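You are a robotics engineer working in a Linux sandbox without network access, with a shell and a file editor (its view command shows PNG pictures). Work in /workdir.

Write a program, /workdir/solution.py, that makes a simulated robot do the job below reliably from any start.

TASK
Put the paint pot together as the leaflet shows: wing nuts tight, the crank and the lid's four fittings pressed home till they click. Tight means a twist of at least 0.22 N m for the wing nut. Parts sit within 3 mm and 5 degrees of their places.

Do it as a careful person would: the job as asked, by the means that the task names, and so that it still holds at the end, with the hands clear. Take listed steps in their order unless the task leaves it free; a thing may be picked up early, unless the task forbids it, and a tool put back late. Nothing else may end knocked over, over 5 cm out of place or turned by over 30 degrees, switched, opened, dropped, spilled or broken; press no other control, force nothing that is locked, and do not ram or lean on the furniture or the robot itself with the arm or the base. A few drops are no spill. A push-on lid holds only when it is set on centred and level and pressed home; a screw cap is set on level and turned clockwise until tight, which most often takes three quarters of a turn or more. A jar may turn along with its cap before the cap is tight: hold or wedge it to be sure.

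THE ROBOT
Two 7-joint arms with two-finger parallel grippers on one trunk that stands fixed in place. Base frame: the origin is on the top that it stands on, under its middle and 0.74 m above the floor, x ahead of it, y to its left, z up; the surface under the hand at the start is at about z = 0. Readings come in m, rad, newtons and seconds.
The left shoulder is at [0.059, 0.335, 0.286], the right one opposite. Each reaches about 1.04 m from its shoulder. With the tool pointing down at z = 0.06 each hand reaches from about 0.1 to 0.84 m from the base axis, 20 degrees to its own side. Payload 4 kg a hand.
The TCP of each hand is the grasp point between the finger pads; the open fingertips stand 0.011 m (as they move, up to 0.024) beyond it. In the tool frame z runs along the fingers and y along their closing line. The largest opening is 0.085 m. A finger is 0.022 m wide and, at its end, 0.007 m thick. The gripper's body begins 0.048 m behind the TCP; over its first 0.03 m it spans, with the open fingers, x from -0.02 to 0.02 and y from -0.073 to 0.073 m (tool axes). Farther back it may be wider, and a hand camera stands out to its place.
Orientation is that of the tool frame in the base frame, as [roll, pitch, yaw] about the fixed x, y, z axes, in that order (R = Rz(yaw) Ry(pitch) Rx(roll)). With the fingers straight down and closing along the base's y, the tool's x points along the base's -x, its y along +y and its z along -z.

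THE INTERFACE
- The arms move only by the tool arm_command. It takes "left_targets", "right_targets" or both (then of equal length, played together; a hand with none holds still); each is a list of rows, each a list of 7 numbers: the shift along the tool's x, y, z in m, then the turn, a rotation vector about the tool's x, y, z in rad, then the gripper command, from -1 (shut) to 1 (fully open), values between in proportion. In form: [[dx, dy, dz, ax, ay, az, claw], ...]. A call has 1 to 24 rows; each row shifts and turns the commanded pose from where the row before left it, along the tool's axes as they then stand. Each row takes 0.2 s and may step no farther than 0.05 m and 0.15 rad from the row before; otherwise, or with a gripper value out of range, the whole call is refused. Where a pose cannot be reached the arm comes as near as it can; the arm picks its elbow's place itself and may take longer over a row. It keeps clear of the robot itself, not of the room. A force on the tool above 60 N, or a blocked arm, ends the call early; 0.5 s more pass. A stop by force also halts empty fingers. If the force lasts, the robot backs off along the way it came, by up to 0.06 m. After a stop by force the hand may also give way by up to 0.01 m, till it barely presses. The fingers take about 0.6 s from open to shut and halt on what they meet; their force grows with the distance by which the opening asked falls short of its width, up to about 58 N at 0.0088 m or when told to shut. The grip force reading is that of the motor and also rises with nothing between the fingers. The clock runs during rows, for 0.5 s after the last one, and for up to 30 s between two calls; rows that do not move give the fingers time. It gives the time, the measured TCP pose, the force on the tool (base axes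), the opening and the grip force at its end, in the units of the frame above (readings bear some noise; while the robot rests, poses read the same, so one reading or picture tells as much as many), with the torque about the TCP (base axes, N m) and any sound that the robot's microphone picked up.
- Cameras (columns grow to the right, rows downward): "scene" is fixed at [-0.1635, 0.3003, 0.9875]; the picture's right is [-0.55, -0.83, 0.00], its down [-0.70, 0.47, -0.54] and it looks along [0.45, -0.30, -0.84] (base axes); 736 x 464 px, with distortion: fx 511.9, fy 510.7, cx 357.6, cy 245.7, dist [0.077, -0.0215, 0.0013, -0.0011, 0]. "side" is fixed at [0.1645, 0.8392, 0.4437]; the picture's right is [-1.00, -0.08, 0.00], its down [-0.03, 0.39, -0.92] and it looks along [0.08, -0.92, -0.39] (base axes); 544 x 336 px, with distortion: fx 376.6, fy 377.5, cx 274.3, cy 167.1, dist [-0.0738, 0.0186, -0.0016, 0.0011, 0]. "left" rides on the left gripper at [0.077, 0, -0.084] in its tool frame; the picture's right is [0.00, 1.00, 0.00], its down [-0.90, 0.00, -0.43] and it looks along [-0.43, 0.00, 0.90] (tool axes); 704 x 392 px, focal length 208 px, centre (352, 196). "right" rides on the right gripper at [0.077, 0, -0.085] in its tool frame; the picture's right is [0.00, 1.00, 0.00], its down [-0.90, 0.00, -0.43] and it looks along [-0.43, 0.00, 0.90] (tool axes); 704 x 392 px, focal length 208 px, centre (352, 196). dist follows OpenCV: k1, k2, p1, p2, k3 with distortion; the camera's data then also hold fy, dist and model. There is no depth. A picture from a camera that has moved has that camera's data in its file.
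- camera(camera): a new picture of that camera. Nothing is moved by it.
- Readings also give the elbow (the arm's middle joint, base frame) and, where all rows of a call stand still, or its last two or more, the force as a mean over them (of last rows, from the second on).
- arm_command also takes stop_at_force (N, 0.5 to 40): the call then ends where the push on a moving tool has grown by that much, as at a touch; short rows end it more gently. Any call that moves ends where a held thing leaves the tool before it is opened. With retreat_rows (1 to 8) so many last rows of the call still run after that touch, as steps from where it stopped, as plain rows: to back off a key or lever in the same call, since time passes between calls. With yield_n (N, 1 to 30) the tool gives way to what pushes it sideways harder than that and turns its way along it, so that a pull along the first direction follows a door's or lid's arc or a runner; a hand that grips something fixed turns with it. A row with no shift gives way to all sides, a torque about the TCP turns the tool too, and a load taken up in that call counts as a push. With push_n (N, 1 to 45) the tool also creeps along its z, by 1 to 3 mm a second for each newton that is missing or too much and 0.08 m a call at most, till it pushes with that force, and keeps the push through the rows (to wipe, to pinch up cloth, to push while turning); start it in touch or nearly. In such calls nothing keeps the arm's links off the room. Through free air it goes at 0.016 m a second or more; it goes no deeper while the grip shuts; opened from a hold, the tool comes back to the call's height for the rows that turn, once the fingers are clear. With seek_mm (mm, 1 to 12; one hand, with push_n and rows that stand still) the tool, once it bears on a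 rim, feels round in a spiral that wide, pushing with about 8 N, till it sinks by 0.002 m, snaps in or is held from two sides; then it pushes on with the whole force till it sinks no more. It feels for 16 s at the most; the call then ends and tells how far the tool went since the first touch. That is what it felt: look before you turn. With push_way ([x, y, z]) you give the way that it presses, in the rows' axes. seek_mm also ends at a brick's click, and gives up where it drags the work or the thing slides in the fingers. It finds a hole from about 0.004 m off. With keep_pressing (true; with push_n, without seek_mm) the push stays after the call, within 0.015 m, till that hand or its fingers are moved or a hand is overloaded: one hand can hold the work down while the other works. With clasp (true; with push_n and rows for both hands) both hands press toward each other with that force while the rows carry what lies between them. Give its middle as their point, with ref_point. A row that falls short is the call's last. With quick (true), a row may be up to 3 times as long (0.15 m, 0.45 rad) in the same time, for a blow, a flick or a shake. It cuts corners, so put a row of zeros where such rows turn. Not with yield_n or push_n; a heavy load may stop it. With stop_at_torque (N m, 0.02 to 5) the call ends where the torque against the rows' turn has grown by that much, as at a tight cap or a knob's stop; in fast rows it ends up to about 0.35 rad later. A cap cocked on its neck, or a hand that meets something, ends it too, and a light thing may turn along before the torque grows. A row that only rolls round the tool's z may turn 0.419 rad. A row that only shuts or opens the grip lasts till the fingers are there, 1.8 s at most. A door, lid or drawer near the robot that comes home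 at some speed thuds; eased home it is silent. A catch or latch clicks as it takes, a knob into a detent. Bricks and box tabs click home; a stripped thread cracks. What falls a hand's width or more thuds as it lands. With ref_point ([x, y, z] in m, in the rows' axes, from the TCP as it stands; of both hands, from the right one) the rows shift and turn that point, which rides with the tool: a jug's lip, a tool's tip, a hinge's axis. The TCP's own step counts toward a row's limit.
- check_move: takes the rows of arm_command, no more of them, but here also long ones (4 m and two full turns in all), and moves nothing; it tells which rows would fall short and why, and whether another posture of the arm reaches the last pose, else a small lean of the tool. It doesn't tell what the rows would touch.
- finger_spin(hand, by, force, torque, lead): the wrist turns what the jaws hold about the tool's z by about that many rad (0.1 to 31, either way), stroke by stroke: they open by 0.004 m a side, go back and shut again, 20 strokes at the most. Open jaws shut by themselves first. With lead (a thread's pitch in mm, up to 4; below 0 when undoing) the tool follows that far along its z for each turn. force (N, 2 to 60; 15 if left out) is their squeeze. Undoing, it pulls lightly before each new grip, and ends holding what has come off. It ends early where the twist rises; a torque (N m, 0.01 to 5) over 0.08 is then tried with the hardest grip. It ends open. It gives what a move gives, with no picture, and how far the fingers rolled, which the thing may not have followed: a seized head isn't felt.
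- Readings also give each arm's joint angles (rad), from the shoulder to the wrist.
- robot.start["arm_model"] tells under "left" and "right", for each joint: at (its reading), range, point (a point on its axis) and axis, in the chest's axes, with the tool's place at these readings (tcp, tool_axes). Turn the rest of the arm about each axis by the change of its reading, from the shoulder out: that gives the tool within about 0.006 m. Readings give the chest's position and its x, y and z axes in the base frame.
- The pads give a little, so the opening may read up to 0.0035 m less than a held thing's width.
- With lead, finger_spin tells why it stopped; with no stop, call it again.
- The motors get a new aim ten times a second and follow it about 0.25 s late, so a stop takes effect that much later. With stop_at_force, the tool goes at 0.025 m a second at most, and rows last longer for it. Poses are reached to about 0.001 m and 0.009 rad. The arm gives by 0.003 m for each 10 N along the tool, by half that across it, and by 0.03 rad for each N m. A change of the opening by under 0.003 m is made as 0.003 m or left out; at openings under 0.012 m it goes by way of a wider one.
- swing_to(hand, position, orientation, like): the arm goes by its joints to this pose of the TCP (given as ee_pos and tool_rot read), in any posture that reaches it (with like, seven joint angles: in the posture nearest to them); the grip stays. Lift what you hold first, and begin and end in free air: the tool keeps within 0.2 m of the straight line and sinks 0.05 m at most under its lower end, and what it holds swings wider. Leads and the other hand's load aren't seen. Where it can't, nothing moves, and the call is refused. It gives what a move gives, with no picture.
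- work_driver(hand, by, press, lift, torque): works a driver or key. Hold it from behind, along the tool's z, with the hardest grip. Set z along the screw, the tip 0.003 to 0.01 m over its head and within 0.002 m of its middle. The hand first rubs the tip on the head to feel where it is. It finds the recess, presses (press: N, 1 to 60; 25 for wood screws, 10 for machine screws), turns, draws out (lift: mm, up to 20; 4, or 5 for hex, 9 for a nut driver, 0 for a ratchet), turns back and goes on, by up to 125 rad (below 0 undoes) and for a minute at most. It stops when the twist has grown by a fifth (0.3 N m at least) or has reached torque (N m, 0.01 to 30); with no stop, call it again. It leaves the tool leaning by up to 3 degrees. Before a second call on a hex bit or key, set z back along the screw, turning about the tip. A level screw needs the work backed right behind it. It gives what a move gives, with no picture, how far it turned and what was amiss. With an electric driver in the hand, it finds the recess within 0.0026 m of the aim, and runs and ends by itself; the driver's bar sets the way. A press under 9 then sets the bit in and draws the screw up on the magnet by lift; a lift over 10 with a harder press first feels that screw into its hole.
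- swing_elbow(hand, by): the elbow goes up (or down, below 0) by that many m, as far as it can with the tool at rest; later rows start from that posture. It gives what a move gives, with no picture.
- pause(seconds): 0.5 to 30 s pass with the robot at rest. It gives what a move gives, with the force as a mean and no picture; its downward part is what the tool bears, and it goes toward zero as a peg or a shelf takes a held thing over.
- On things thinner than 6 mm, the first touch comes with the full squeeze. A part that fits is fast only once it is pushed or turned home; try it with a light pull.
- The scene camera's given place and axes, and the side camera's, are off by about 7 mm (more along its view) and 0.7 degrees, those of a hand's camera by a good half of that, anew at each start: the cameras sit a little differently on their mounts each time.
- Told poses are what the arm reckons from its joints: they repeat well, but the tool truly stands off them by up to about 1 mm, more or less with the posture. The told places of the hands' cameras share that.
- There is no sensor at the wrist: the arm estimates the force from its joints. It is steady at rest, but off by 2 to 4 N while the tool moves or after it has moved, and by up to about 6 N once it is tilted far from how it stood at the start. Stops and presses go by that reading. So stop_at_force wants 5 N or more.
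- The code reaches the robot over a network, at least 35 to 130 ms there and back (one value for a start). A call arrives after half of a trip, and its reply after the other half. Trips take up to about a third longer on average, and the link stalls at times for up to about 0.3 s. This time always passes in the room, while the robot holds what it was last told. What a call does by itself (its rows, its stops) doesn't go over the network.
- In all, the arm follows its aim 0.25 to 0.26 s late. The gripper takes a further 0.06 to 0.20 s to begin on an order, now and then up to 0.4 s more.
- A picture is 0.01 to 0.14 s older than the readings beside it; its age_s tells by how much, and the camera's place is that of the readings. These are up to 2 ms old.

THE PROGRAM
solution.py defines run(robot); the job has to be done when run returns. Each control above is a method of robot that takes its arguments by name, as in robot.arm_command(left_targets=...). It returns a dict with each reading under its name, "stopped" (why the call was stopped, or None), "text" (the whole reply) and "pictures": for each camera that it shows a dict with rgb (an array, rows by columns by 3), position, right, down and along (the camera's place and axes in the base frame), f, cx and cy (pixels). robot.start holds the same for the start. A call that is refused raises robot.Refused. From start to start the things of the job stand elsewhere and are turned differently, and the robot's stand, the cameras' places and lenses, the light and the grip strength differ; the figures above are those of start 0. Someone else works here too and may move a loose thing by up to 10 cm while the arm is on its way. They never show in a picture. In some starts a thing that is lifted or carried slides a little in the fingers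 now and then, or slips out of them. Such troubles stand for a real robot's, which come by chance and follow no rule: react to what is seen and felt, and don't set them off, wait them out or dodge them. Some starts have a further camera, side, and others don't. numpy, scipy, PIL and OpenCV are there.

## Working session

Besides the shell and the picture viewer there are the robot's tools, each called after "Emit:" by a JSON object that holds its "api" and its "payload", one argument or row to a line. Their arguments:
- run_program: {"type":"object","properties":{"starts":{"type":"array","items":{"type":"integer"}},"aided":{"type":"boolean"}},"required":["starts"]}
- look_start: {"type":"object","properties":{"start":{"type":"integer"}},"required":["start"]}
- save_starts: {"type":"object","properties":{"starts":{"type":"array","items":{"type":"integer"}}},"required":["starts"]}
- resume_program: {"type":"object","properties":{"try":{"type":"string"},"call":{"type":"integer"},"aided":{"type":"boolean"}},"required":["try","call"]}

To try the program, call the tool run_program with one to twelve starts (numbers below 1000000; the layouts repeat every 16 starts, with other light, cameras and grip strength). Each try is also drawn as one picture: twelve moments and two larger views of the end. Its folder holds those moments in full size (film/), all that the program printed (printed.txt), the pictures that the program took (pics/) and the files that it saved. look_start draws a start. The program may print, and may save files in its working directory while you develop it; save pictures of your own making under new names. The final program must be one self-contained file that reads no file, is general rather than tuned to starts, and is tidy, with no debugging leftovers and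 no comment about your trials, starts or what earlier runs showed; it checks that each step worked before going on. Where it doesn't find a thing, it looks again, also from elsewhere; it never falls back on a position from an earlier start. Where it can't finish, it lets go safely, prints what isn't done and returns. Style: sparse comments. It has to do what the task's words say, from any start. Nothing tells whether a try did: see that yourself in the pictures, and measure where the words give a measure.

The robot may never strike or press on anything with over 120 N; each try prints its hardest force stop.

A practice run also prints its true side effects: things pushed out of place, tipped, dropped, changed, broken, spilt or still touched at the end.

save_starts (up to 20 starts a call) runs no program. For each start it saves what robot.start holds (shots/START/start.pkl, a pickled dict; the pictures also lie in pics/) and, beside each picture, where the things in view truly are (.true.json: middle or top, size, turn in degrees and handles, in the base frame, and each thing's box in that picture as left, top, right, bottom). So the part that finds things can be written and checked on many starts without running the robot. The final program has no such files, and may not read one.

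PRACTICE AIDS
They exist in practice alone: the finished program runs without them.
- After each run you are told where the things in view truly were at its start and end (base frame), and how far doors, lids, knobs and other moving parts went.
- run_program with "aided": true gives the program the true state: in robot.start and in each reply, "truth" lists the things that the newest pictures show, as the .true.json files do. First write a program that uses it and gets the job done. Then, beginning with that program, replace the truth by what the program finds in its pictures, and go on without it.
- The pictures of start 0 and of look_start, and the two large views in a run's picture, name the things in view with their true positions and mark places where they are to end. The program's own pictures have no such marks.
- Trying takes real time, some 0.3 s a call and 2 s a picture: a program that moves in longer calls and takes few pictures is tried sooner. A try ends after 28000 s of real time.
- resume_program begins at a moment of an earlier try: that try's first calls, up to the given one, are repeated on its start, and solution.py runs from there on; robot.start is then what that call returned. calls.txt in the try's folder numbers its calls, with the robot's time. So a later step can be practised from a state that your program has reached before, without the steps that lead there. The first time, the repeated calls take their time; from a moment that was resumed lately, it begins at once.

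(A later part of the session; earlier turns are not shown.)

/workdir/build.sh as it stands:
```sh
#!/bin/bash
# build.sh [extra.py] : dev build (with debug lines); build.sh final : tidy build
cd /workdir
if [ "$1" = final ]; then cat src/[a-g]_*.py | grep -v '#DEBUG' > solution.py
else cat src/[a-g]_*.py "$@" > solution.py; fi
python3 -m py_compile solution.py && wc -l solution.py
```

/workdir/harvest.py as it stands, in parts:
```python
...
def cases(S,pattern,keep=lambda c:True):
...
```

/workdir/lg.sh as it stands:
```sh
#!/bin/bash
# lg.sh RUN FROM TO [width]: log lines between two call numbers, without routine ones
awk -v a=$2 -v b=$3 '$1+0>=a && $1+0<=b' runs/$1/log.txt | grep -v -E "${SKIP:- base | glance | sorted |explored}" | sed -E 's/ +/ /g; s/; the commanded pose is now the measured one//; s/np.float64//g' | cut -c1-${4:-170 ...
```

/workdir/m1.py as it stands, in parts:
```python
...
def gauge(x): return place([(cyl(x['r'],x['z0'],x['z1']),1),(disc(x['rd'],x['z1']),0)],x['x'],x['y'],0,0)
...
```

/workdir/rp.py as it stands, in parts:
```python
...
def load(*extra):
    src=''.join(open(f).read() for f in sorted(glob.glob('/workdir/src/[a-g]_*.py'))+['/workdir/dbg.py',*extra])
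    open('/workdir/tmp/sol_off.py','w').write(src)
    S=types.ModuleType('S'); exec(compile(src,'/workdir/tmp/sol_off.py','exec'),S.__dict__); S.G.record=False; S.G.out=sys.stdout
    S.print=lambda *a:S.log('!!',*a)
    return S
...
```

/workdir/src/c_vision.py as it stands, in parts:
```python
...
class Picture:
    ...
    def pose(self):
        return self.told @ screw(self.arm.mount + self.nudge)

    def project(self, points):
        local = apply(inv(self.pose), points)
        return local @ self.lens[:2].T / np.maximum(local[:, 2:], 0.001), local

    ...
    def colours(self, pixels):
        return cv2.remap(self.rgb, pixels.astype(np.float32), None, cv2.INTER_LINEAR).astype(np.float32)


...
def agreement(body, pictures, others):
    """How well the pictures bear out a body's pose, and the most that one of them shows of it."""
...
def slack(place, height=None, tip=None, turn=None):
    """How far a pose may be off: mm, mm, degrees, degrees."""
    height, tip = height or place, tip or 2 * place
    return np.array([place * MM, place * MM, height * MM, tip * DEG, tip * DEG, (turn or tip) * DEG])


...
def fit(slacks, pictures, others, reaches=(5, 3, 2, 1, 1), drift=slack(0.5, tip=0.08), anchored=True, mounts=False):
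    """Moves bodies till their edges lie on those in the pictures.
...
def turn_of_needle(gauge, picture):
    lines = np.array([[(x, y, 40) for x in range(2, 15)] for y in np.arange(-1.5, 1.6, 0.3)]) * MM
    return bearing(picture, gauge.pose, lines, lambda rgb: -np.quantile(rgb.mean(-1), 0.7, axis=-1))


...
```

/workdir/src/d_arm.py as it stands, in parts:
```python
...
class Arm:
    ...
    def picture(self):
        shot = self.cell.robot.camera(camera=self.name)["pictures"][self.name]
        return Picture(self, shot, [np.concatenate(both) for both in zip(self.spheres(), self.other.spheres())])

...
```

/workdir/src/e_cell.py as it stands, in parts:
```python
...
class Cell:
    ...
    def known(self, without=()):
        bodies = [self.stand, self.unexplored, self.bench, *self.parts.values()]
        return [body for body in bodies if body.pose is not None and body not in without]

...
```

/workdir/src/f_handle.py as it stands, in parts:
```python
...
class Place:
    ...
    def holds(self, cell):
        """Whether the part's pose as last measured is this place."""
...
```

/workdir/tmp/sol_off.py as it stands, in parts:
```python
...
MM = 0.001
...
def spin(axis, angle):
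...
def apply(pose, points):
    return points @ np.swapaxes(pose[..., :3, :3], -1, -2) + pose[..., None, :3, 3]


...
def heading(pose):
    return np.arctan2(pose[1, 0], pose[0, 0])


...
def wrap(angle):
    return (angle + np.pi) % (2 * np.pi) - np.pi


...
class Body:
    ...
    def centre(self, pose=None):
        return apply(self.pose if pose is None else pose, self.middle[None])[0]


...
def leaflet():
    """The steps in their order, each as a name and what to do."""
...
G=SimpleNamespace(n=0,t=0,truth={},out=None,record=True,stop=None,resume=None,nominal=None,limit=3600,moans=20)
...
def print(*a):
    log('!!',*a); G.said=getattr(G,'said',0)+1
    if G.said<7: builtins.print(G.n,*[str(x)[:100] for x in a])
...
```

```bash
cd /workdir; cat tmp/dial.py; cat rp.py; cat see.py; cat dbg.py
```

```text
import sys; sys.path.insert(0,'/workdir')
from see import *
S=load(); T=[]
for c,cell,part,pics in cases(S,sys.argv[1],lambda c:c['what']=='wings' and c['name']=='gauge'):
    im=tile(S,cell,part,pics[0],175,half=30,plain=True); cv2.putText(im,'%s:%d'%(c['run'][-2:],c['n']),(2,12),0,0.4,(255,0,0),1); T.append(im)
sheet(T,8)
"""offline helpers: S=load(); cell=at(S,run,tag) gives a cell whose robot replays the recorded replies"""
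import pickle,glob,types,sys,base64,os,numpy as np,cv2
def load(*extra):
    src=''.join(open(f).read() for f in sorted(glob.glob('/workdir/src/[a-g]_*.py'))+['/workdir/dbg.py',*extra])
    open('/workdir/tmp/sol_off.py','w').write(src)
    S=types.ModuleType('S'); exec(compile(src,'/workdir/tmp/sol_off.py','exec'),S.__dict__); S.G.record=False; S.G.out=sys.stdout
    S.print=lambda *a:S.log('!!',*a)
    return S
def full(run):
    return run if os.path.isdir(run) else sorted(glob.glob('/workdir/runs/'+run))[-1]
def stream(path):
    out=[]
    with open(path,'rb') as f:
        while True:
            try: out.append(pickle.load(f))
            except EOFError: return out
def replies(run): return stream(full(run)+'/replies.pk')
def checks(run): return stream(full(run)+'/checks.pk')
import functools
@functools.lru_cache(None)
def files(run):
    F=sorted(glob.glob(full(run)+'/pics/*.png'),key=lambda f:int(os.path.basename(f).split('_')[0]))
    N=[n for n,name,k,r in replies(run) if name=='camera']
    return dict(zip(N,F[len(F)-len(N):]))
def rgb(run,n): return cv2.imread(files(run)[n])[...,::-1].copy()
class End(BaseException): pass
class Replay:
    class Refused(Exception): pass
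    def __init__(s,run,n,loose=False):
        s.run,s.R=run,replies(run); s.first=s.R[1][0]-1
        s.R[0]=(s.first,)+s.R[0][1:]
        s.i=n-s.first; s.start=[r for _,name,_,r in s.R[:s.i+1] if isinstance(r,dict) and 'left_ee_pos' in r][-1]
    def __getattr__(s,name):
        def call(**k):
            s.i+=1
            if s.i>=len(s.R): raise End('end of record')
            n,nm,kk,r=s.R[s.i]
            if nm!=name or set(k)!=set(kk): raise End('diverged at %d: %s %s vs recorded %s %s'%(n,name,list(k),nm,list(kk)))
            if isinstance(r,str): raise s.Refused(r)
            if name=='camera': r=dict(r,pictures={c:dict(p,rgb=rgb(s.run,n)) for c,p in r['pictures'].items()})
            return r
        return call
def at(S,run,tag=None,k=0):
    d=[d for t,d in checks(run) if t.startswith(tag)][k] if tag else None
    S.G.n=0
    cell=S.Cell(S.Proxy(Replay(run,d['n'] if d else 0)))
    if d: S.restore(cell,d)
    return cell
def resume(*specs):
    """specs: RUN:TAG[:STOP]"""
    L=[]
    for spec in specs:
        run,tag,*stop=spec.split(':'); d=[d for t,d in checks(run) if t.startswith(tag)][0]
        t=[r['t'] for n,_,_,r in replies(run) if n<=d['n'] and isinstance(r,dict) and 't' in r][-1]
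        L.append((t,stop[0] if stop else None,base64.b64encode(pickle.dumps(d)).decode())); print('resume',os.path.basename(full(run)),'call',d['n'],t)
    open('/workdir/tmp/opt.py','w').write('G.resume=%r\n'%L)
if __name__=='__main__':
    if sys.argv[1]=='resume': resume(*sys.argv[2:]); os.system('./build.sh dbg.py tmp/opt.py')
    else:
        S=load(); cell=at(S,*sys.argv[1:3])
        try: S.work(cell)
        except End as e: print(e)
def own(run):
    """the run's own program, silent"""
    import io
    S=types.ModuleType('S'); exec(compile(open(full(run)+'/solution.py').read(),full(run)+'/solution.py','exec'),S.__dict__); S.G.record=False; S.print=lambda *a:0
    S.G.out=io.StringIO(); S.G.stop=None; return S
class Hit(BaseException): pass
def catch(run,n,name,when=lambda *a:True,S=None):
    """replays a run from the checkpoint before call n till function `name` is called at call n; gives S, cell, args"""
    S=S or own(run); d=[d for t,d in checks(run) if d['n']<=n and (d['n']<n or t[-1]=='0')]; d=d[-1] if d else None
    S.G.n=0; cell=S.Cell(S.Proxy(Replay(run,d['n'] if d else 0)))
    if d: restore_from=S.restore(cell,d)
    holder,attr=(getattr(S,name.split('.')[0]),name.split('.')[1]) if '.' in name else (S,name)
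    old=getattr(holder,attr); got=[]
    def hook(*a,**k):
        if S.G.n>=n and when(*a): got.append((a,k)); raise Hit
        return old(*a,**k)
    setattr(holder,attr,hook)
    tag=[t for t,x in checks(run) if d and x['n']==d['n']]
    try: S.work(cell)
    except Hit: pass
    finally: setattr(holder,attr,old)
    return S,cell,got[0][0]
def port(S0,cell0):
    """the same state in a cell of the present source"""
    S=load(); cell=S.Cell(types.SimpleNamespace(start=cell0.state)); S.restore(cell,S0.dump(cell0)); S.G.truth=S0.G.truth; return S,cell
def port_pics(S,cell,P):
    out=[]
    for p in P:
        q=S.Picture.__new__(S.Picture); vars(q).update(vars(p)); q.arm=cell.arms[p.arm.name=='right']; out.append(q)
    return out
"""see.py RUN:N[:WHAT] ... : draws recorded fits (tmp/v.png)"""
import sys; sys.path.insert(0,'/workdir')
from harvest import *
def tile(S,cell,part,pic,size=300,half=None,plain=False):
    c=pic.project(part.centre()[None]); h=half or max(22,1.5*part.reach*pic.lens[0,0]/c[1][0,2]); c=c[0][0]; z=size/2/h
    M=np.array([[z,0,size/2-z*c[0]],[0,z,size/2-z*c[1]]]); im=cv2.warpAffine(pic.rgb,M,(size,size),flags=cv2.INTER_CUBIC)
    if not plain:
        for p in pic.project(S.apply(part.pose,S.outline(part,pic,cell.known())[0]))[0]: cv2.circle(im,tuple(np.round(M@[*p,1]).astype(int).tolist()),1,(0,255,0),-1)
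    return im
def sheet(tiles,cols=4):
    tiles=tiles+[0*tiles[0]]*(-len(tiles)%cols)
    cv2.imwrite('/workdir/tmp/v.png',np.vstack([np.hstack(tiles[i:i+cols]) for i in range(0,len(tiles),cols)])[...,::-1])
def one(S,run,n,what=None):
    return list(cases(S,run,lambda c:c['n']==n and what in(None,c['what'])))[-1]
if __name__=='__main__':
    T=[]; S=load()
    for a in sys.argv[1:]:
        run,n,*what=a.split(':'); c,cell,part,pics=one(S,run,int(n),*what)
        T+=[tile(S,cell,part,p) for p in pics]
    sheet(T)


# ---- development only
import sys, pickle, time, builtins, traceback, base64
np.set_printoptions(precision=4, suppress=True, linewidth=250)
TN={'pot liner':'liner','paint stirrer':'stirrer','lid gasket':'gasket','pot lid':'lid','paint pot':'pot','pickup tube':'tube','nylon washer':'washer','wing nut':'nut','pressure gauge':'gauge','relief valve':'valve','air coupler':'coupler','stirrer crank':'crank'}
G=SimpleNamespace(n=0,t=0,truth={},out=None,record=True,stop=None,resume=None,nominal=None,limit=3600,moans=20)
def log(*a):
    if G.out is None: G.out=open('log.txt','a')
    builtins.print('%4d %5.0f %4.0f'%(G.n,G.t,time.process_time()),*[round(float(x),2) if isinstance(x,(float,np.floating)) else x for x in a],file=G.out,flush=True)
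def print(*a):
    log('!!',*a); G.said=getattr(G,'said',0)+1
    if G.said<7: builtins.print(G.n,*[str(x)[:100] for x in a])
def report(cell,part,what,*a):
    T=G.truth.get(part.kind); e=''
    if T and part.pose is not None:
        t=min(T,key=lambda t:norm(part.centre()-t['centre'])); e='err %s tilt %.0f/%d'%(((part.centre()-t['centre'])*1000).round(1),np.degrees(lean(part.pose)),t['tilt'])
    if G.record and what in('held','confirm','sits','hover','wings','dial') and part.pose is not None:
        f=sys._getframe(1)
        while not({'pictures','picture'}&set(f.f_locals)): f=f.f_back
        P=f.f_locals.get('pictures') or [f.f_locals['picture']]
        with open('cases.pk','ab') as o: pickle.dump(dict(n=G.n,what=what,name=part.name,dump=dump(cell),state={k:v for k,v in cell.state.items() if k not in('pictures','truth','text')},pics=[(p.arm.name,p.n,p.spheres) for p in P],truth={k:G.truth.get(k) for k in(part.kind,'pot','lid')},nominal=G.nominal),o)
    log(what,part.name,None if part.pose is None else part.centre().round(3),*a,e)
class Done(Exception): pass
def dump(cell):
    return dict(parts={n:(p.pose,p.seat,p.last,p.turns,p.tight,list(p.false_leads)) for n,p in cell.parts.items()},bench=cell.bench.pose,base=cell.base.name,
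      cell={k:v for k,v in vars(cell).items() if k not in('robot','state','parts','bench','stand','unexplored','arms','base')},
      arms=[dict({k:v for k,v in vars(a).items() if k in('claw','grip','width','mount','troubles','origin','aim','barred')},load=a.load and a.load.name) for a in cell.arms],n=G.n)
def restore(cell,d):
    for n,v in d['parts'].items(): p=cell.parts[n]; p.pose,p.seat,p.last,p.turns,p.tight,p.false_leads=(*v,[])[:6]
    cell.bench.pose=d['bench']; cell.unexplored.pose=None; cell.base=cell.parts[d['base']]; vars(cell).update(d['cell']); G.n=d['n']
    for a,v in zip(cell.arms,d['arms']): vars(a).update(v); a.load=a.load and cell.parts[a.load]
def checkpoint(cell,tag):
    log('== CHECK',tag)
    if G.record:
        with open('checks.pk','ab') as f: pickle.dump((tag,dump(cell)),f)
    if G.stop and tag.startswith(G.stop): raise Done
def _picture(arm,old=Arm.picture):
    p=old(arm); p.n=G.n; return p
def close_on(arm,part,move,leeway,old=close_on):
    G.nominal=inv(move.grasp); return old(arm,part,move,leeway)
Arm.picture=_picture
class Proxy:
    def __init__(s,r): s.r,s.Refused,s.start=r,r.Refused,r.start; s.keep('start',{},r.start)
    def keep(s,name,k,r):
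        if isinstance(r,dict):
            G.t=r.get('t',G.t)
            for kind in {t['name'] for t in r.get('truth') or []}&set(TN): G.truth[TN[kind]]=[t for t in r['truth'] if t['name']==kind]
            x=[l for l in r.get('text','').split('\n') if l.startswith('heard')]
            if x or (r.get('stopped') and 'as was asked' not in r['stopped']): log('  >>',name,x,(r.get('stopped') or '')[:200])
            r=dict(r,pictures={c:{a:b for a,b in p.items() if a!='rgb'} for c,p in (r.get('pictures') or {}).items()})
        if G.record:
            with open('replies.pk','ab') as f: pickle.dump((G.n,name,k,r),f)
    def __getattr__(s,name):
        def call(**k):
            G.n+=1
            if G.t>G.limit or getattr(G,'said',0)>G.moans: log('LIMIT'); raise Done
            try: r=getattr(s.r,name)(**k)
            except s.Refused as e: s.keep(name,k,str(e)); raise
            s.keep(name,k,r); return r
        return call
def run(robot):
    cell=Cell(Proxy(robot))
    if G.resume:
        t,G.stop,d=min(G.resume,key=lambda r:abs(r[0]-robot.start['t'])); restore(cell,pickle.loads(base64.b64decode(d)))
    try: globals().get('experiment',work)(cell)
    except Done: pass
    except Exception: builtins.print(traceback.format_exc()[-300:]); log(traceback.format_exc())
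    builtins.print('steps done',cell.done,'t',G.t,'cpu %.0f'%time.process_time())
```

```bash
cd /workdir; SKIP='glance|posture|travel' ./lg.sh 034_start50 250 406 170 | head -120; cat runs/034_start50/printed.txt
```

```text
 250 483 94 lowered washer 1 above 2.4 [-0.9 1.4 0.8] True
 256 487 94 base lid [ 0.37 -0.045 0.136] 0.79 err [-0.1 0.1 -0.4] tilt 0/0
 256 487 94 sits washer 1 [ 0.293 -0.045 0.126] 0.48 err [-1. -0.7 -0.4] tilt 0/0
 256 487 94 == CHECK washer 1 1
 263 498 97 sorted washer 1 [ 0.292 -0.045 0.126] 0.54 err [-2.1 -0.5 -0.3] tilt 8/0
 263 498 100 confirm washer 1 [ 0.292 -0.045 0.126] 0.54 [[0.36, 0.72], [0.74, 0.69]] err [-2.2 -0.5 -0.2] tilt 8/0
 263 498 100 sorted washer 1 [ 0.161 -0.068 0.002] 0.53 err [-132.5 -23.9 -123.7] tilt 15/0
 263 498 101 confirm washer 1 [ 0.159 -0.071 0.003] 0.81 [[0.81, 0.34], [0.0, 0.0]] err [-135.1 -27.1 -122.5] tilt 30/0
 272 515 103 sorted washer 1 [ 0.29 -0.322 0.014] 0.7 err [ -3.6 -278.2 -111.9] tilt 8/0
 280 529 106 sorted washer 1 None False 
 280 529 108 confirm washer 1 [ 0.274 -0.323 0.023] 0.45 [[0.38, 0.91], [0.58, 0.73]] err [ -19.6 -278.7 -102.6] tilt 87/0
 280 529 109 sorted washer 1 None False 
 289 547 111 sorted washer 1 [ 0.481 -0.215 0.014] 0.47 err [ 187.4 -170.8 -111.6] tilt 10/0
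 297 563 114 sorted washer 1 None False 
 297 563 117 confirm washer 1 [ 0.476 -0.198 0.008] 0.39 [[0.35, 0.37], [0.44, 0.35]] err [ 182.3 -154. -117.8] tilt 142/0
 297 563 118 sorted washer 1 None False 
 320 618 121 sorted washer 1 [0.245 0.214 0.024] 0.85 err [-0.4 -1. 0.7] tilt 7/0
 320 618 121 sorted washer 2 [0.245 0.159 0.023] 0.85 err [-0.5 -1.4 -0. ] tilt 12/0
 320 618 121 sorted washer 3 [0.081 0.297 0.002] 0.51 err [-164.2 82.2 -20.5] tilt 4/0
 320 618 148 sorted tube [ 0.456 -0.384 0.071] 0.82 err [ 1.4 0.9 -0.5] tilt 1/0
 320 618 148 sorted coupler [0.275 0.081 0.021] 0.6 err [-0.2 0.7 0.3] tilt 92/90
 320 618 148 sorted valve [0.491 0.41 0.02 ] 0.8 err [-1. -0.5 -0.4] tilt 80/86
 320 618 148 sorted gauge [0.243 0.416 0.033] 0.8 err [-1.8 0.1 0.5] tilt 6/0
 320 618 148 sorted crank [0.207 0.261 0.019] 0.73 err [-1.1 -1.1 0.1] tilt 92/89
 320 618 148 sorted nut 1 [ 0.171 -0.073 0.007] 0.83 err [ 0.5 0.5 -0.5] tilt 88/90
 320 618 148 sorted nut 2 [0.265 0.254 0.019] 0.86 err [-0.8 -1. -0.7] tilt 90/90
 320 618 148 sorted nut 3 [ 0.234 -0.059 0.02 ] 0.73 err [ 0. 0.5 -0.1] tilt 90/90
 329 662 152 sorted washer 1 [0.244 0.214 0.024] 0.83 err [-1. -0.9 0.9] tilt 7/0
 329 662 152 confirm washer 1 [0.244 0.214 0.023] 0.83 [[0.85, 0.95], [0.79, 0.88]] err [-0.8 -0.8 0. ] tilt 0/0
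 329 662 152 holds washer 1 aside 262.7 high -103.5 lean 0.2
 329 662 155 pick washer 1 right cost 1.6 tilts [0. 0.] open 38 touch False
 333 676 155 hover washer 1 [0.244 0.216 0.023] 0.89 0.93 err [-1.1 0.8 -0. ] tilt 0/0
 337 682 155 gripped washer 1 gap 20.8 of 22.0
 346 695 157 base lid [ 0.37 -0.044 0.135] 0.74 err [-0.4 1. -0.7] tilt 0/0
 346 695 157 held washer 1 [ 0.293 -0.044 0.175] 0.74 [[0.63, 0.6], [0.78, 0.8]] slid [-1. -0.8 -1.2 0. 0. 0. ] err [-1.3 0. -0.5] tilt 0/1
 350 698 158 base lid [ 0.37 -0.044 0.135] 0.73 err [-0.3 0.8 -0.6] tilt 0/0
 350 698 158 held washer 1 [ 0.294 -0.043 0.151] 0.74 [[0.68, 0.6], [0.76, 0.8]] slid [ 0. 0.3 0.6 -0. -0. 0. ] err [-0.3 1. -0.5] tilt 0/1
 352 702 158 lowered washer 1 above 4.7 [-0.1 -0.7 1.4] True
 358 706 158 base lid [ 0.37 -0.044 0.135] 0.75 err [-0.3 1.1 -0.6] tilt 0/0
 358 706 158 sits washer 1 [ 0.293 -0.044 0.126] 0.55 err [-1. -0. 0.4] tilt 1/0
 358 706 158 holds washer 1 aside 1.1 high 0.7 lean 0.4
 358 706 158 == CHECK washer 2 0
 367 722 161 sorted washer 2 [0.244 0.161 0.023] 0.88 err [-0.9 0.6 -0.2] tilt 3/0
 367 722 162 confirm washer 2 [0.244 0.161 0.023] 0.88 [[0.92, 0.92], [0.81, 0.9]] err [-0.8 0.9 0. ] tilt 0/0
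 367 722 162 holds washer 2 aside 221.6 high -102.8 lean 0.2
 367 722 165 pick washer 2 right cost 1.8 tilts [0. 0.] open 38 touch False
 370 736 165 hover washer 2 [0.245 0.161 0.023] 0.93 0.96 err [-0.2 1.2 0. ] tilt 0/0
 374 740 165 gripped washer 2 gap 21.6 of 22.0
 384 760 166 base lid [ 0.37 -0.044 0.135] 0.7 err [-0.4 0.9 -0.7] tilt 0/0
 384 760 166 held washer 2 [0.413 0.018 0.174] 0.58 [[0.44, 0.75], [0.65, 0.85]] slid [-0.6 0.4 -0.5 -0. 0. 0. ] err [-0.7 1.4 -0.6] tilt 0/0
 388 763 167 base lid [ 0.37 -0.044 0.135] 0.69 err [-0.4 0.7 -0.7] tilt 0/0
 388 763 167 held washer 2 [0.414 0.017 0.151] 0.65 [[0.64, 0.75], [0.65, 0.83]] slid [ 0.5 -0.8 1.2 -0. 0. 0. ] err [-0.3 0.7 1. ] tilt 0/0
 390 767 167 lowered washer 2 above 2.8 [ 0.5 -0.6 1.2] True
 396 770 167 base lid [ 0.37 -0.044 0.135] 0.68 err [ 0.1 0.9 -0.8] tilt 0/0
 396 770 167 sits washer 2 [0.414 0.018 0.125] 0.57 err [ 0.5 1.1 -1.4] tilt 1/0
 396 770 167 holds washer 2 aside 0.5 high -0.4 lean 1.0
 396 770 167 == CHECK washer 3 0
 406 802 171 sorted washer 3 None False 
 406 802 173 confirm washer 3 [0.08 0.295 0.002] 0.45 [[0.45, 0.37], [0.0, 0.0]] err [-213.6 338.5 -124. ] tilt 26/0
 406 802 173 sorted washer 3 None False 
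152 gasket: no view of the place
487 washer 3: no grasp reaches the washer 3
569 washer 3: no grasp reaches the washer 3
579 washer 3: no grasp reaches the washer 3
686 washer 3: the washer 3 isn't where it was
713 washer 3: the washer 3 isn't where it was
steps done 9 t 3644.2 cpu 873
```

```bash
cd /workdir; cat harvest.py; grep -h " sits washer" runs/03[0-4]_*/log.txt runs/029_*/log.txt | sed -E 's/.*\] +([0-9.]+) err.*/\1/' | sort -n | tr '\n' ' '; echo; for k in liner stirrer gasket lid nut tube coupler valve gauge crank; do echo -n "$k: "; grep -h " sits $k" runs/03[0-4]_*/log.txt | sed -E 's/.*\] +([0-9.]+) err.*/\1/' | sort -n | head -14| tr '\n' ' '; echo; done; python3 see.py 034_start50:256 034_start50:263:confirm 034_start50:358 034_start50:396
```

```text
"""harvest.py RUN...: replays runs with their own program and saves vision cases (RUN/cases.pk); cases(S,glob) loads them"""
import sys,inspect,io; sys.path.insert(0,'/workdir')
from rp import *
def harvest(run):
    S=types.ModuleType('S'); exec(compile(open(full(run)+'/solution.py').read(),'old','exec'),S.__dict__); S.G.record=False; S.print=lambda *a:0
    S.G.out=io.StringIO(); S.G.stop=None; out=[]; nominal={}; seen=set()
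    op=S.Arm.picture
    def picture(arm):
        p=op(arm); p.n=S.G.n; return p
    S.Arm.picture=picture
    oc=S.close_on
    def close_on(arm,part,move): nominal[part.name]=S.inv(move.grasp); return oc(arm,part,move)
    S.close_on=close_on
    def rep(cell,part,w,*a):
        if w not in('held','confirm','sits','hover','wings') or part.pose is None: return
        f=inspect.currentframe().f_back
        while not({'pictures','picture'}&set(f.f_locals)): f=f.f_back
        L=f.f_locals; P=L.get('pictures') or [L['picture']]
        out.append(dict(run=full(run),n=S.G.n,what=w,name=part.name,dump=pickle.loads(pickle.dumps(S.dump(cell))),state={k:v for k,v in cell.state.items() if k not in('pictures','truth')},
            pics=[(p.arm.name,p.n,p.spheres) for p in P],truth=S.G.truth.copy(),nominal=nominal.get(part.name)))
    S.report=rep
    cell=S.Cell(S.Proxy(Replay(run,0 if not S.G.resume else replies(run)[1][0]-1)))
    if S.G.resume: S.restore(cell,pickle.loads(base64.b64decode(S.G.resume)))
    try: S.work(cell)
    except End as e: print(run,e)
    except Exception as e: print(run,repr(e))
    pickle.dump(out,open(full(run)+'/cases.pk','wb')); print(run,len(out))
def cases(S,pattern,keep=lambda c:True):
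    for f in sorted(glob.glob('/workdir/runs/%s/cases.pk'%pattern)):
        R=None
        L=stream(f)
        for c in L[0] if isinstance(L[0],list) else L:
            c['run']=os.path.dirname(f)
            if not keep(c): continue
            R=R or {n:r for n,nm,_,r in replies(c['run']) if nm=='camera'}
            cell=S.Cell(types.SimpleNamespace(start=c['state'])); S.restore(cell,c['dump']); S.G.truth=c['truth']; S.G.n=c['n']
            P=[]
            for h,n,sp in c['pics']:
                p=S.Picture(cell.arms[h=='right'],dict(R[n]['pictures'][h],rgb=rgb(c['run'],n)),sp); p.spheres=sp; P.append(p)
            yield c,cell,cell.parts[c['name']],P
def error(S,c,part):
    T=c['truth'].get(part.kind); t=min(T,key=lambda t:np.linalg.norm(part.centre()-t['centre']))
    return np.r_[(part.centre()-t['centre'])*1000,np.degrees(S.lean(part.pose))-t['tilt']]
if __name__=='__main__':
    for r in sys.argv[1:]: harvest(r)
0.46 0.48 0.5 0.5 0.51 0.51 0.53 0.54 0.54 0.55 0.55 0.55 0.55 0.55 0.55 0.57 0.57 0.57 0.58 0.58 0.58 0.58 0.58 0.59 0.59 0.59 0.59 0.62 0.62 0.62 0.62 0.62 0.63 0.63 0.63 0.63 0.64 0.64 0.64 0.64 0.64 0.65 0.65 0.65 0.65 0.66 0.66 0.66 0.67 0.68 0.68 0.69 0.7 0.71 0.72 0.72 0.73 0.73 0.73 0.73 0.75 0.75 0.76 0.77 0.77 0.77 0.78 0.79 0.79 0.8 0.8 0.83 0.88 
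liner: 0.63 0.64 0.67 0.67 0.69 0.69 0.7 0.71 0.71 0.72 0.73 0.74 
stirrer: 0.62 0.63 0.64 0.66 0.66 0.66 0.68 0.68 0.69 0.69 0.71 0.75 
gasket: 0.84 0.88 0.89 0.89 0.91 0.91 0.91 0.92 0.93 0.94 0.94 0.94 
lid: 0.77 0.78 0.78 0.79 0.79 0.8 0.8 0.8 0.81 0.82 0.82 0.83 
nut: 0.56 0.58 0.6 0.61 0.64 0.64 0.66 0.66 0.67 0.68 0.68 0.69 0.69 0.69 
tube: 0.45 0.49 0.49 0.51 0.52 0.53 0.54 0.54 0.6 0.62 0.65 
coupler: 0.71 0.73 0.73 0.73 0.76 0.76 0.79 0.81 0.82 0.85 0.85 
valve: 0.27 0.47 0.63 0.65 0.69 0.76 0.77 0.79 0.8 0.82 0.83 0.83 0.88 
gauge: 0.68 0.69 0.72 0.75 0.75 0.76 0.77 0.79 0.8 0.8 0.87 
crank: 0.46 0.74 0.76 0.78 0.79 0.82 0.84 0.84 0.84 0.9 
```

View /workdir/tmp/v.png

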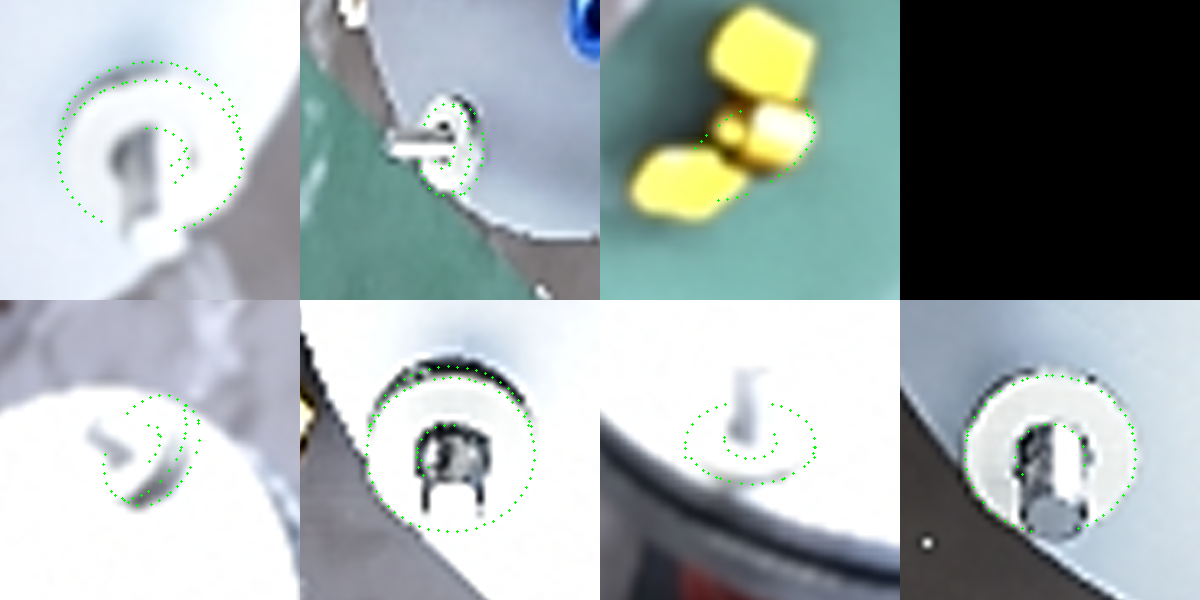

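```bash
cd /workdir; cat > tmp/null.py <<'E'
import sys; sys.path.insert(0,'/workdir')
from see import *
import io
S=load(); S.G.out=io.StringIO()
P={s[0]:s[1].keywords['place'] for s in S.leaflet() if hasattr(s[1],'keywords')}
kind=sys.argv[1]; out={'sits':[], 'held':[]}
for c,cell,part,pics in cases(S,sys.argv[2],lambda c:c['what'] in('sits','held') and c['name'].startswith(kind)):
    if c['what']=='held' and part.centre()[2]<0.165: continue
    seat=cell.base.pose@P[part.name].local
    if c['what']=='held' or part.round: part.pose=seat
    S.fit({part:S.slack(1.5,tip=0.04/part.reach,turn=8)},pics,cell.known(),(4,2,1,1))
    m=S.agreement(part,pics,cell.known())[0]; s=[S.agreement(part,[p],cell.known()) for p in pics]
    out[c['what']].append((m,max([a for a,b in s if b>0.3] or [0]),P[part.name].holds(cell),c['run'][-2:],c['n']))
for k,v in out.items():
    print(k,len(v)); print(' joint',np.sort([x[0] for x in v]).round(2)); print(' best',np.sort([x[1] for x in v]).round(2)); print(' holds',sum(x[2] for x in v))
E
time python3 tmp/null.py washer '03[14]_*'; python3 tmp/dial.py '034_start6[02]'
```

```text
sits 37
 joint [0.46 0.48 0.5  0.52 0.52 0.53 0.53 0.54 0.54 0.55 0.55 0.55 0.55 0.56 0.56 0.58 0.59 0.59 0.6  0.6  0.6  0.61 0.61 0.62 0.63 0.64 0.65 0.65 0.66 0.67 0.69 0.7  0.7  0.71 0.72 0.76 0.79]
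 best [0.53 0.55 0.57 0.57 0.6  0.61 0.64 0.67 0.68 0.68 0.68 0.69 0.69 0.7  0.71 0.72 0.72 0.75 0.75 0.75 0.76 0.77 0.78 0.78 0.8  0.81 0.82 0.82 0.83 0.83 0.83 0.84 0.87 0.87 0.87 0.87 0.87]
 holds 37
held 37
 joint [0.18 0.22 0.22 0.24 0.26 0.26 0.26 0.26 0.26 0.27 0.27 0.27 0.27 0.27 0.28 0.28 0.28 0.29 0.3  0.3  0.3  0.31 0.31 0.31 0.31 0.32 0.32 0.33 0.35 0.35 0.36 0.36 0.36 0.36 0.36 0.37 0.5 ]
 best [0.22 0.26 0.27 0.29 0.29 0.29 0.29 0.29 0.3  0.31 0.31 0.31 0.31 0.32 0.32 0.33 0.33 0.33 0.34 0.34 0.35 0.35 0.36 0.36 0.36 0.36 0.36 0.36 0.37 0.37 0.38 0.39 0.4  0.41 0.41 0.45 0.56]
 holds 37
real	0m12.164s
user	0m11.944s
sys	0m0.233s
```

View /workdir/tmp/v.png

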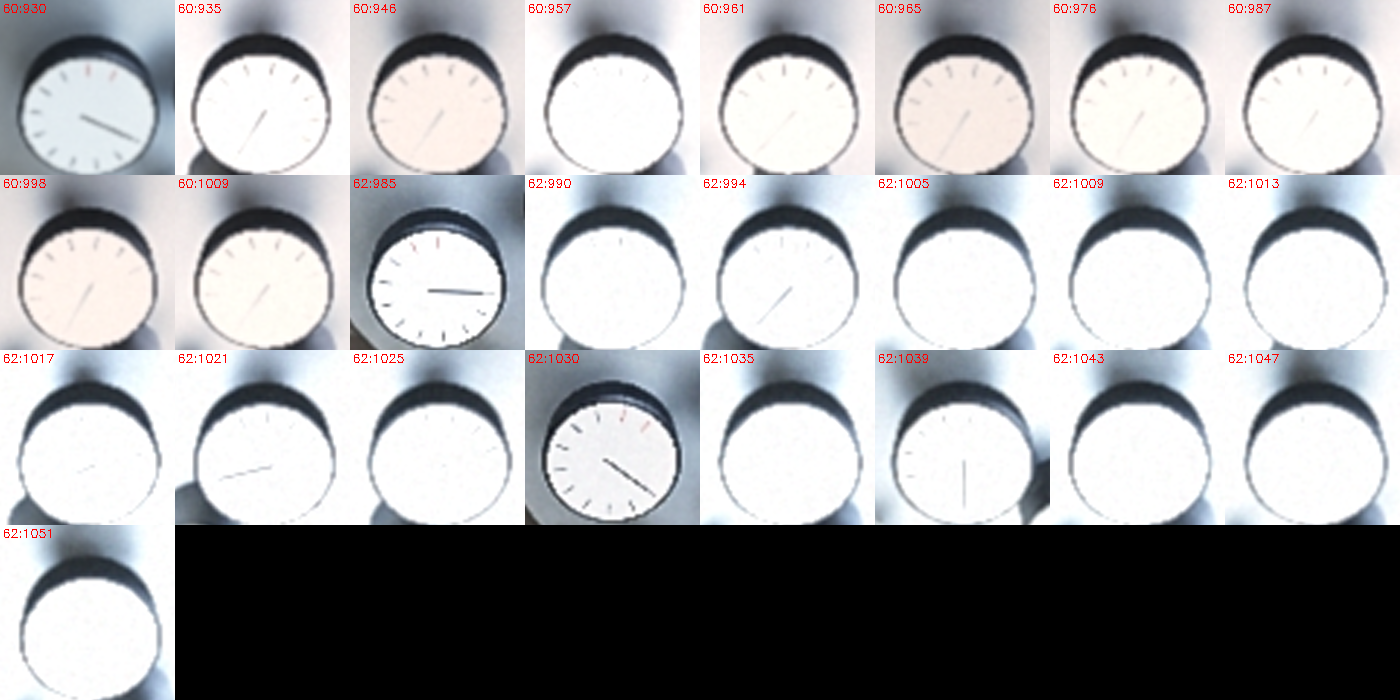

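```bash
cd /workdir; cat > tmp/needle.py <<'E'
import sys; sys.path.insert(0,'/workdir')
from see import *
import io
S=load(); S.G.out=io.StringIO(); MM=1e-3
def fine(gauge,picture):
    turn=S.turn_of_needle(gauge,picture); t0=turn
    xs,ys=np.arange(2,13.5,1.0),np.arange(-2.4,2.5,0.3)
    grid=np.array([[(x,y,40) for y in ys] for x in xs])*MM
    for _ in range(2):
        pix=picture.project(S.apply(gauge.pose@S.spin(2,turn),grid.reshape(-1,3)))[0]
        grey=picture.colours(pix.reshape(len(xs),-1,2)).mean(-1)
        dark=np.quantile(grey,0.75,axis=1)[:,None]-grey
        depth=dark.max(1)
        w=np.maximum(dark-0.3*depth[:,None],0)+1e-6
        mid=w@ys/w.sum(1)
        turn+=np.polyfit(xs,mid,1)[0]
    return t0,turn,np.quantile(depth,0.3)
R=[]
for c,cell,part,pics in cases(S,'03[0-4]_*',lambda c:c['what']=='wings' and c['name']=='gauge'):
    t0,t1,d=fine(part,pics[0]); h=S.heading(part.pose); tr=np.radians(c['truth']['gauge'][0]['yaw']+225)
    R.append((d,np.degrees(S.wrap(h+t0-tr)),np.degrees(S.wrap(h+t1-tr)),c['run'][-2:],c['n']))
for r in sorted(R): print('%.0f:%.1f/%.1f'%r[:3],end='  ')
E
python3 tmp/needle.py
```

```text
1:-157.6/-157.7  1:-140.2/-134.6  1:104.4/107.5  1:114.2/111.9  1:-171.3/-179.2  1:32.0/33.2  1:-29.1/-31.3  1:47.0/57.5  2:-122.9/-130.0  2:-60.1/-59.0  2:-3.0/-26.4  2:9.0/5.4  2:63.1/63.1  2:4.7/0.1  3:-1.1/-0.2  4:1.1/0.3  4:1.4/0.7  5:-4.2/-1.8  7:2.9/0.4  7:-0.1/-0.6  7:-1.1/-0.5  9:-0.9/-0.8  12:0.8/-0.2  18:-0.2/0.5  18:-0.5/-0.0  20:0.5/-0.6  21:-2.1/-1.8  21:0.4/0.3  22:0.9/0.3  26:-0.6/0.1  28:-0.6/-0.7  30:-2.4/-2.0  32:-3.8/-3.5  35:0.4/-0.5  37:-0.8/-0.4  39:0.5/0.4  41:-0.2/2.3  42:0.5/-0.0  48:0.1/0.4  49:0.2/0.4  51:-0.8/-0.6  61:0.1/-0.2  66:-1.2/0.1  72:-0.5/-0.6  76:0.1/-0.0  80:-0.3/0.1  80:-0.4/-0.4  81:-0.7/-0.0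  87:0.8/0.5  87:-1.5/-1.4  90:-0.1/-0.1  97:-4.7/-3.4  107:0.4/-0.1  119:1.0/0.1  126:0.8/0.0  133:0.9/1.1  134:-0.4/-0.4  
```

```bash
cd /workdir; python3 tmp/null.py tube '03[0-4]_*'; grep -E " sits (valve|crank|tube)" runs/03[0-4]_*/log.txt | awk '{for(i=1;i<=NF;i++) if($i=="err" && $(i-1)<0.5) print}' | cut -c1-170
```

```text
sits 11
 joint [0.45 0.49 0.51 0.51 0.51 0.51 0.52 0.55 0.6  0.62 0.64]
 best [0.5  0.53 0.54 0.54 0.55 0.58 0.6  0.6  0.64 0.64 0.65]
 holds 11
held 22
 joint [0.23 0.29 0.31 0.32 0.34 0.37 0.37 0.37 0.38 0.39 0.39 0.4  0.41 0.44 0.44 0.45 0.45 0.45 0.45 0.46 0.49 0.5 ]
 best [0.29 0.33 0.36 0.38 0.4  0.41 0.41 0.41 0.42 0.43 0.44 0.44 0.45 0.47 0.48 0.49 0.49 0.49 0.52 0.56 0.57 0.57]
 holds 22
runs/033_start33/log.txt: 984  2322   99 sits valve [ 0.334 -0.12   0.143] 0.27 err [ 1.1 -1.4  1.2] tilt 1/0
runs/034_start49/log.txt: 721  1850  276 sits tube [ 0.369 -0.102  0.103] 0.45 err [ 0.4  0.4 -1.8] tilt 0/0
runs/034_start54/log.txt:1059  2368  229 sits crank [ 0.382 -0.107  0.187] 0.46 err [ 2.3  1.9 -2.3] tilt 1/0
runs/034_start58/log.txt: 694  1654  161 sits tube [ 0.369 -0.001  0.104] 0.49 err [ 0.8 -0.7 -0.9] tilt 0/0
runs/034_start60/log.txt: 765  1878  192 sits tube [ 0.369 -0.003  0.104] 0.49 err [-0.1 -1.3 -1.1] tilt 0/0
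runs/034_start62/log.txt: 920  2077  222 sits valve [ 0.284 -0.07   0.141] 0.47 err [-0.1 -0.5 -1.3] tilt 0/0
```

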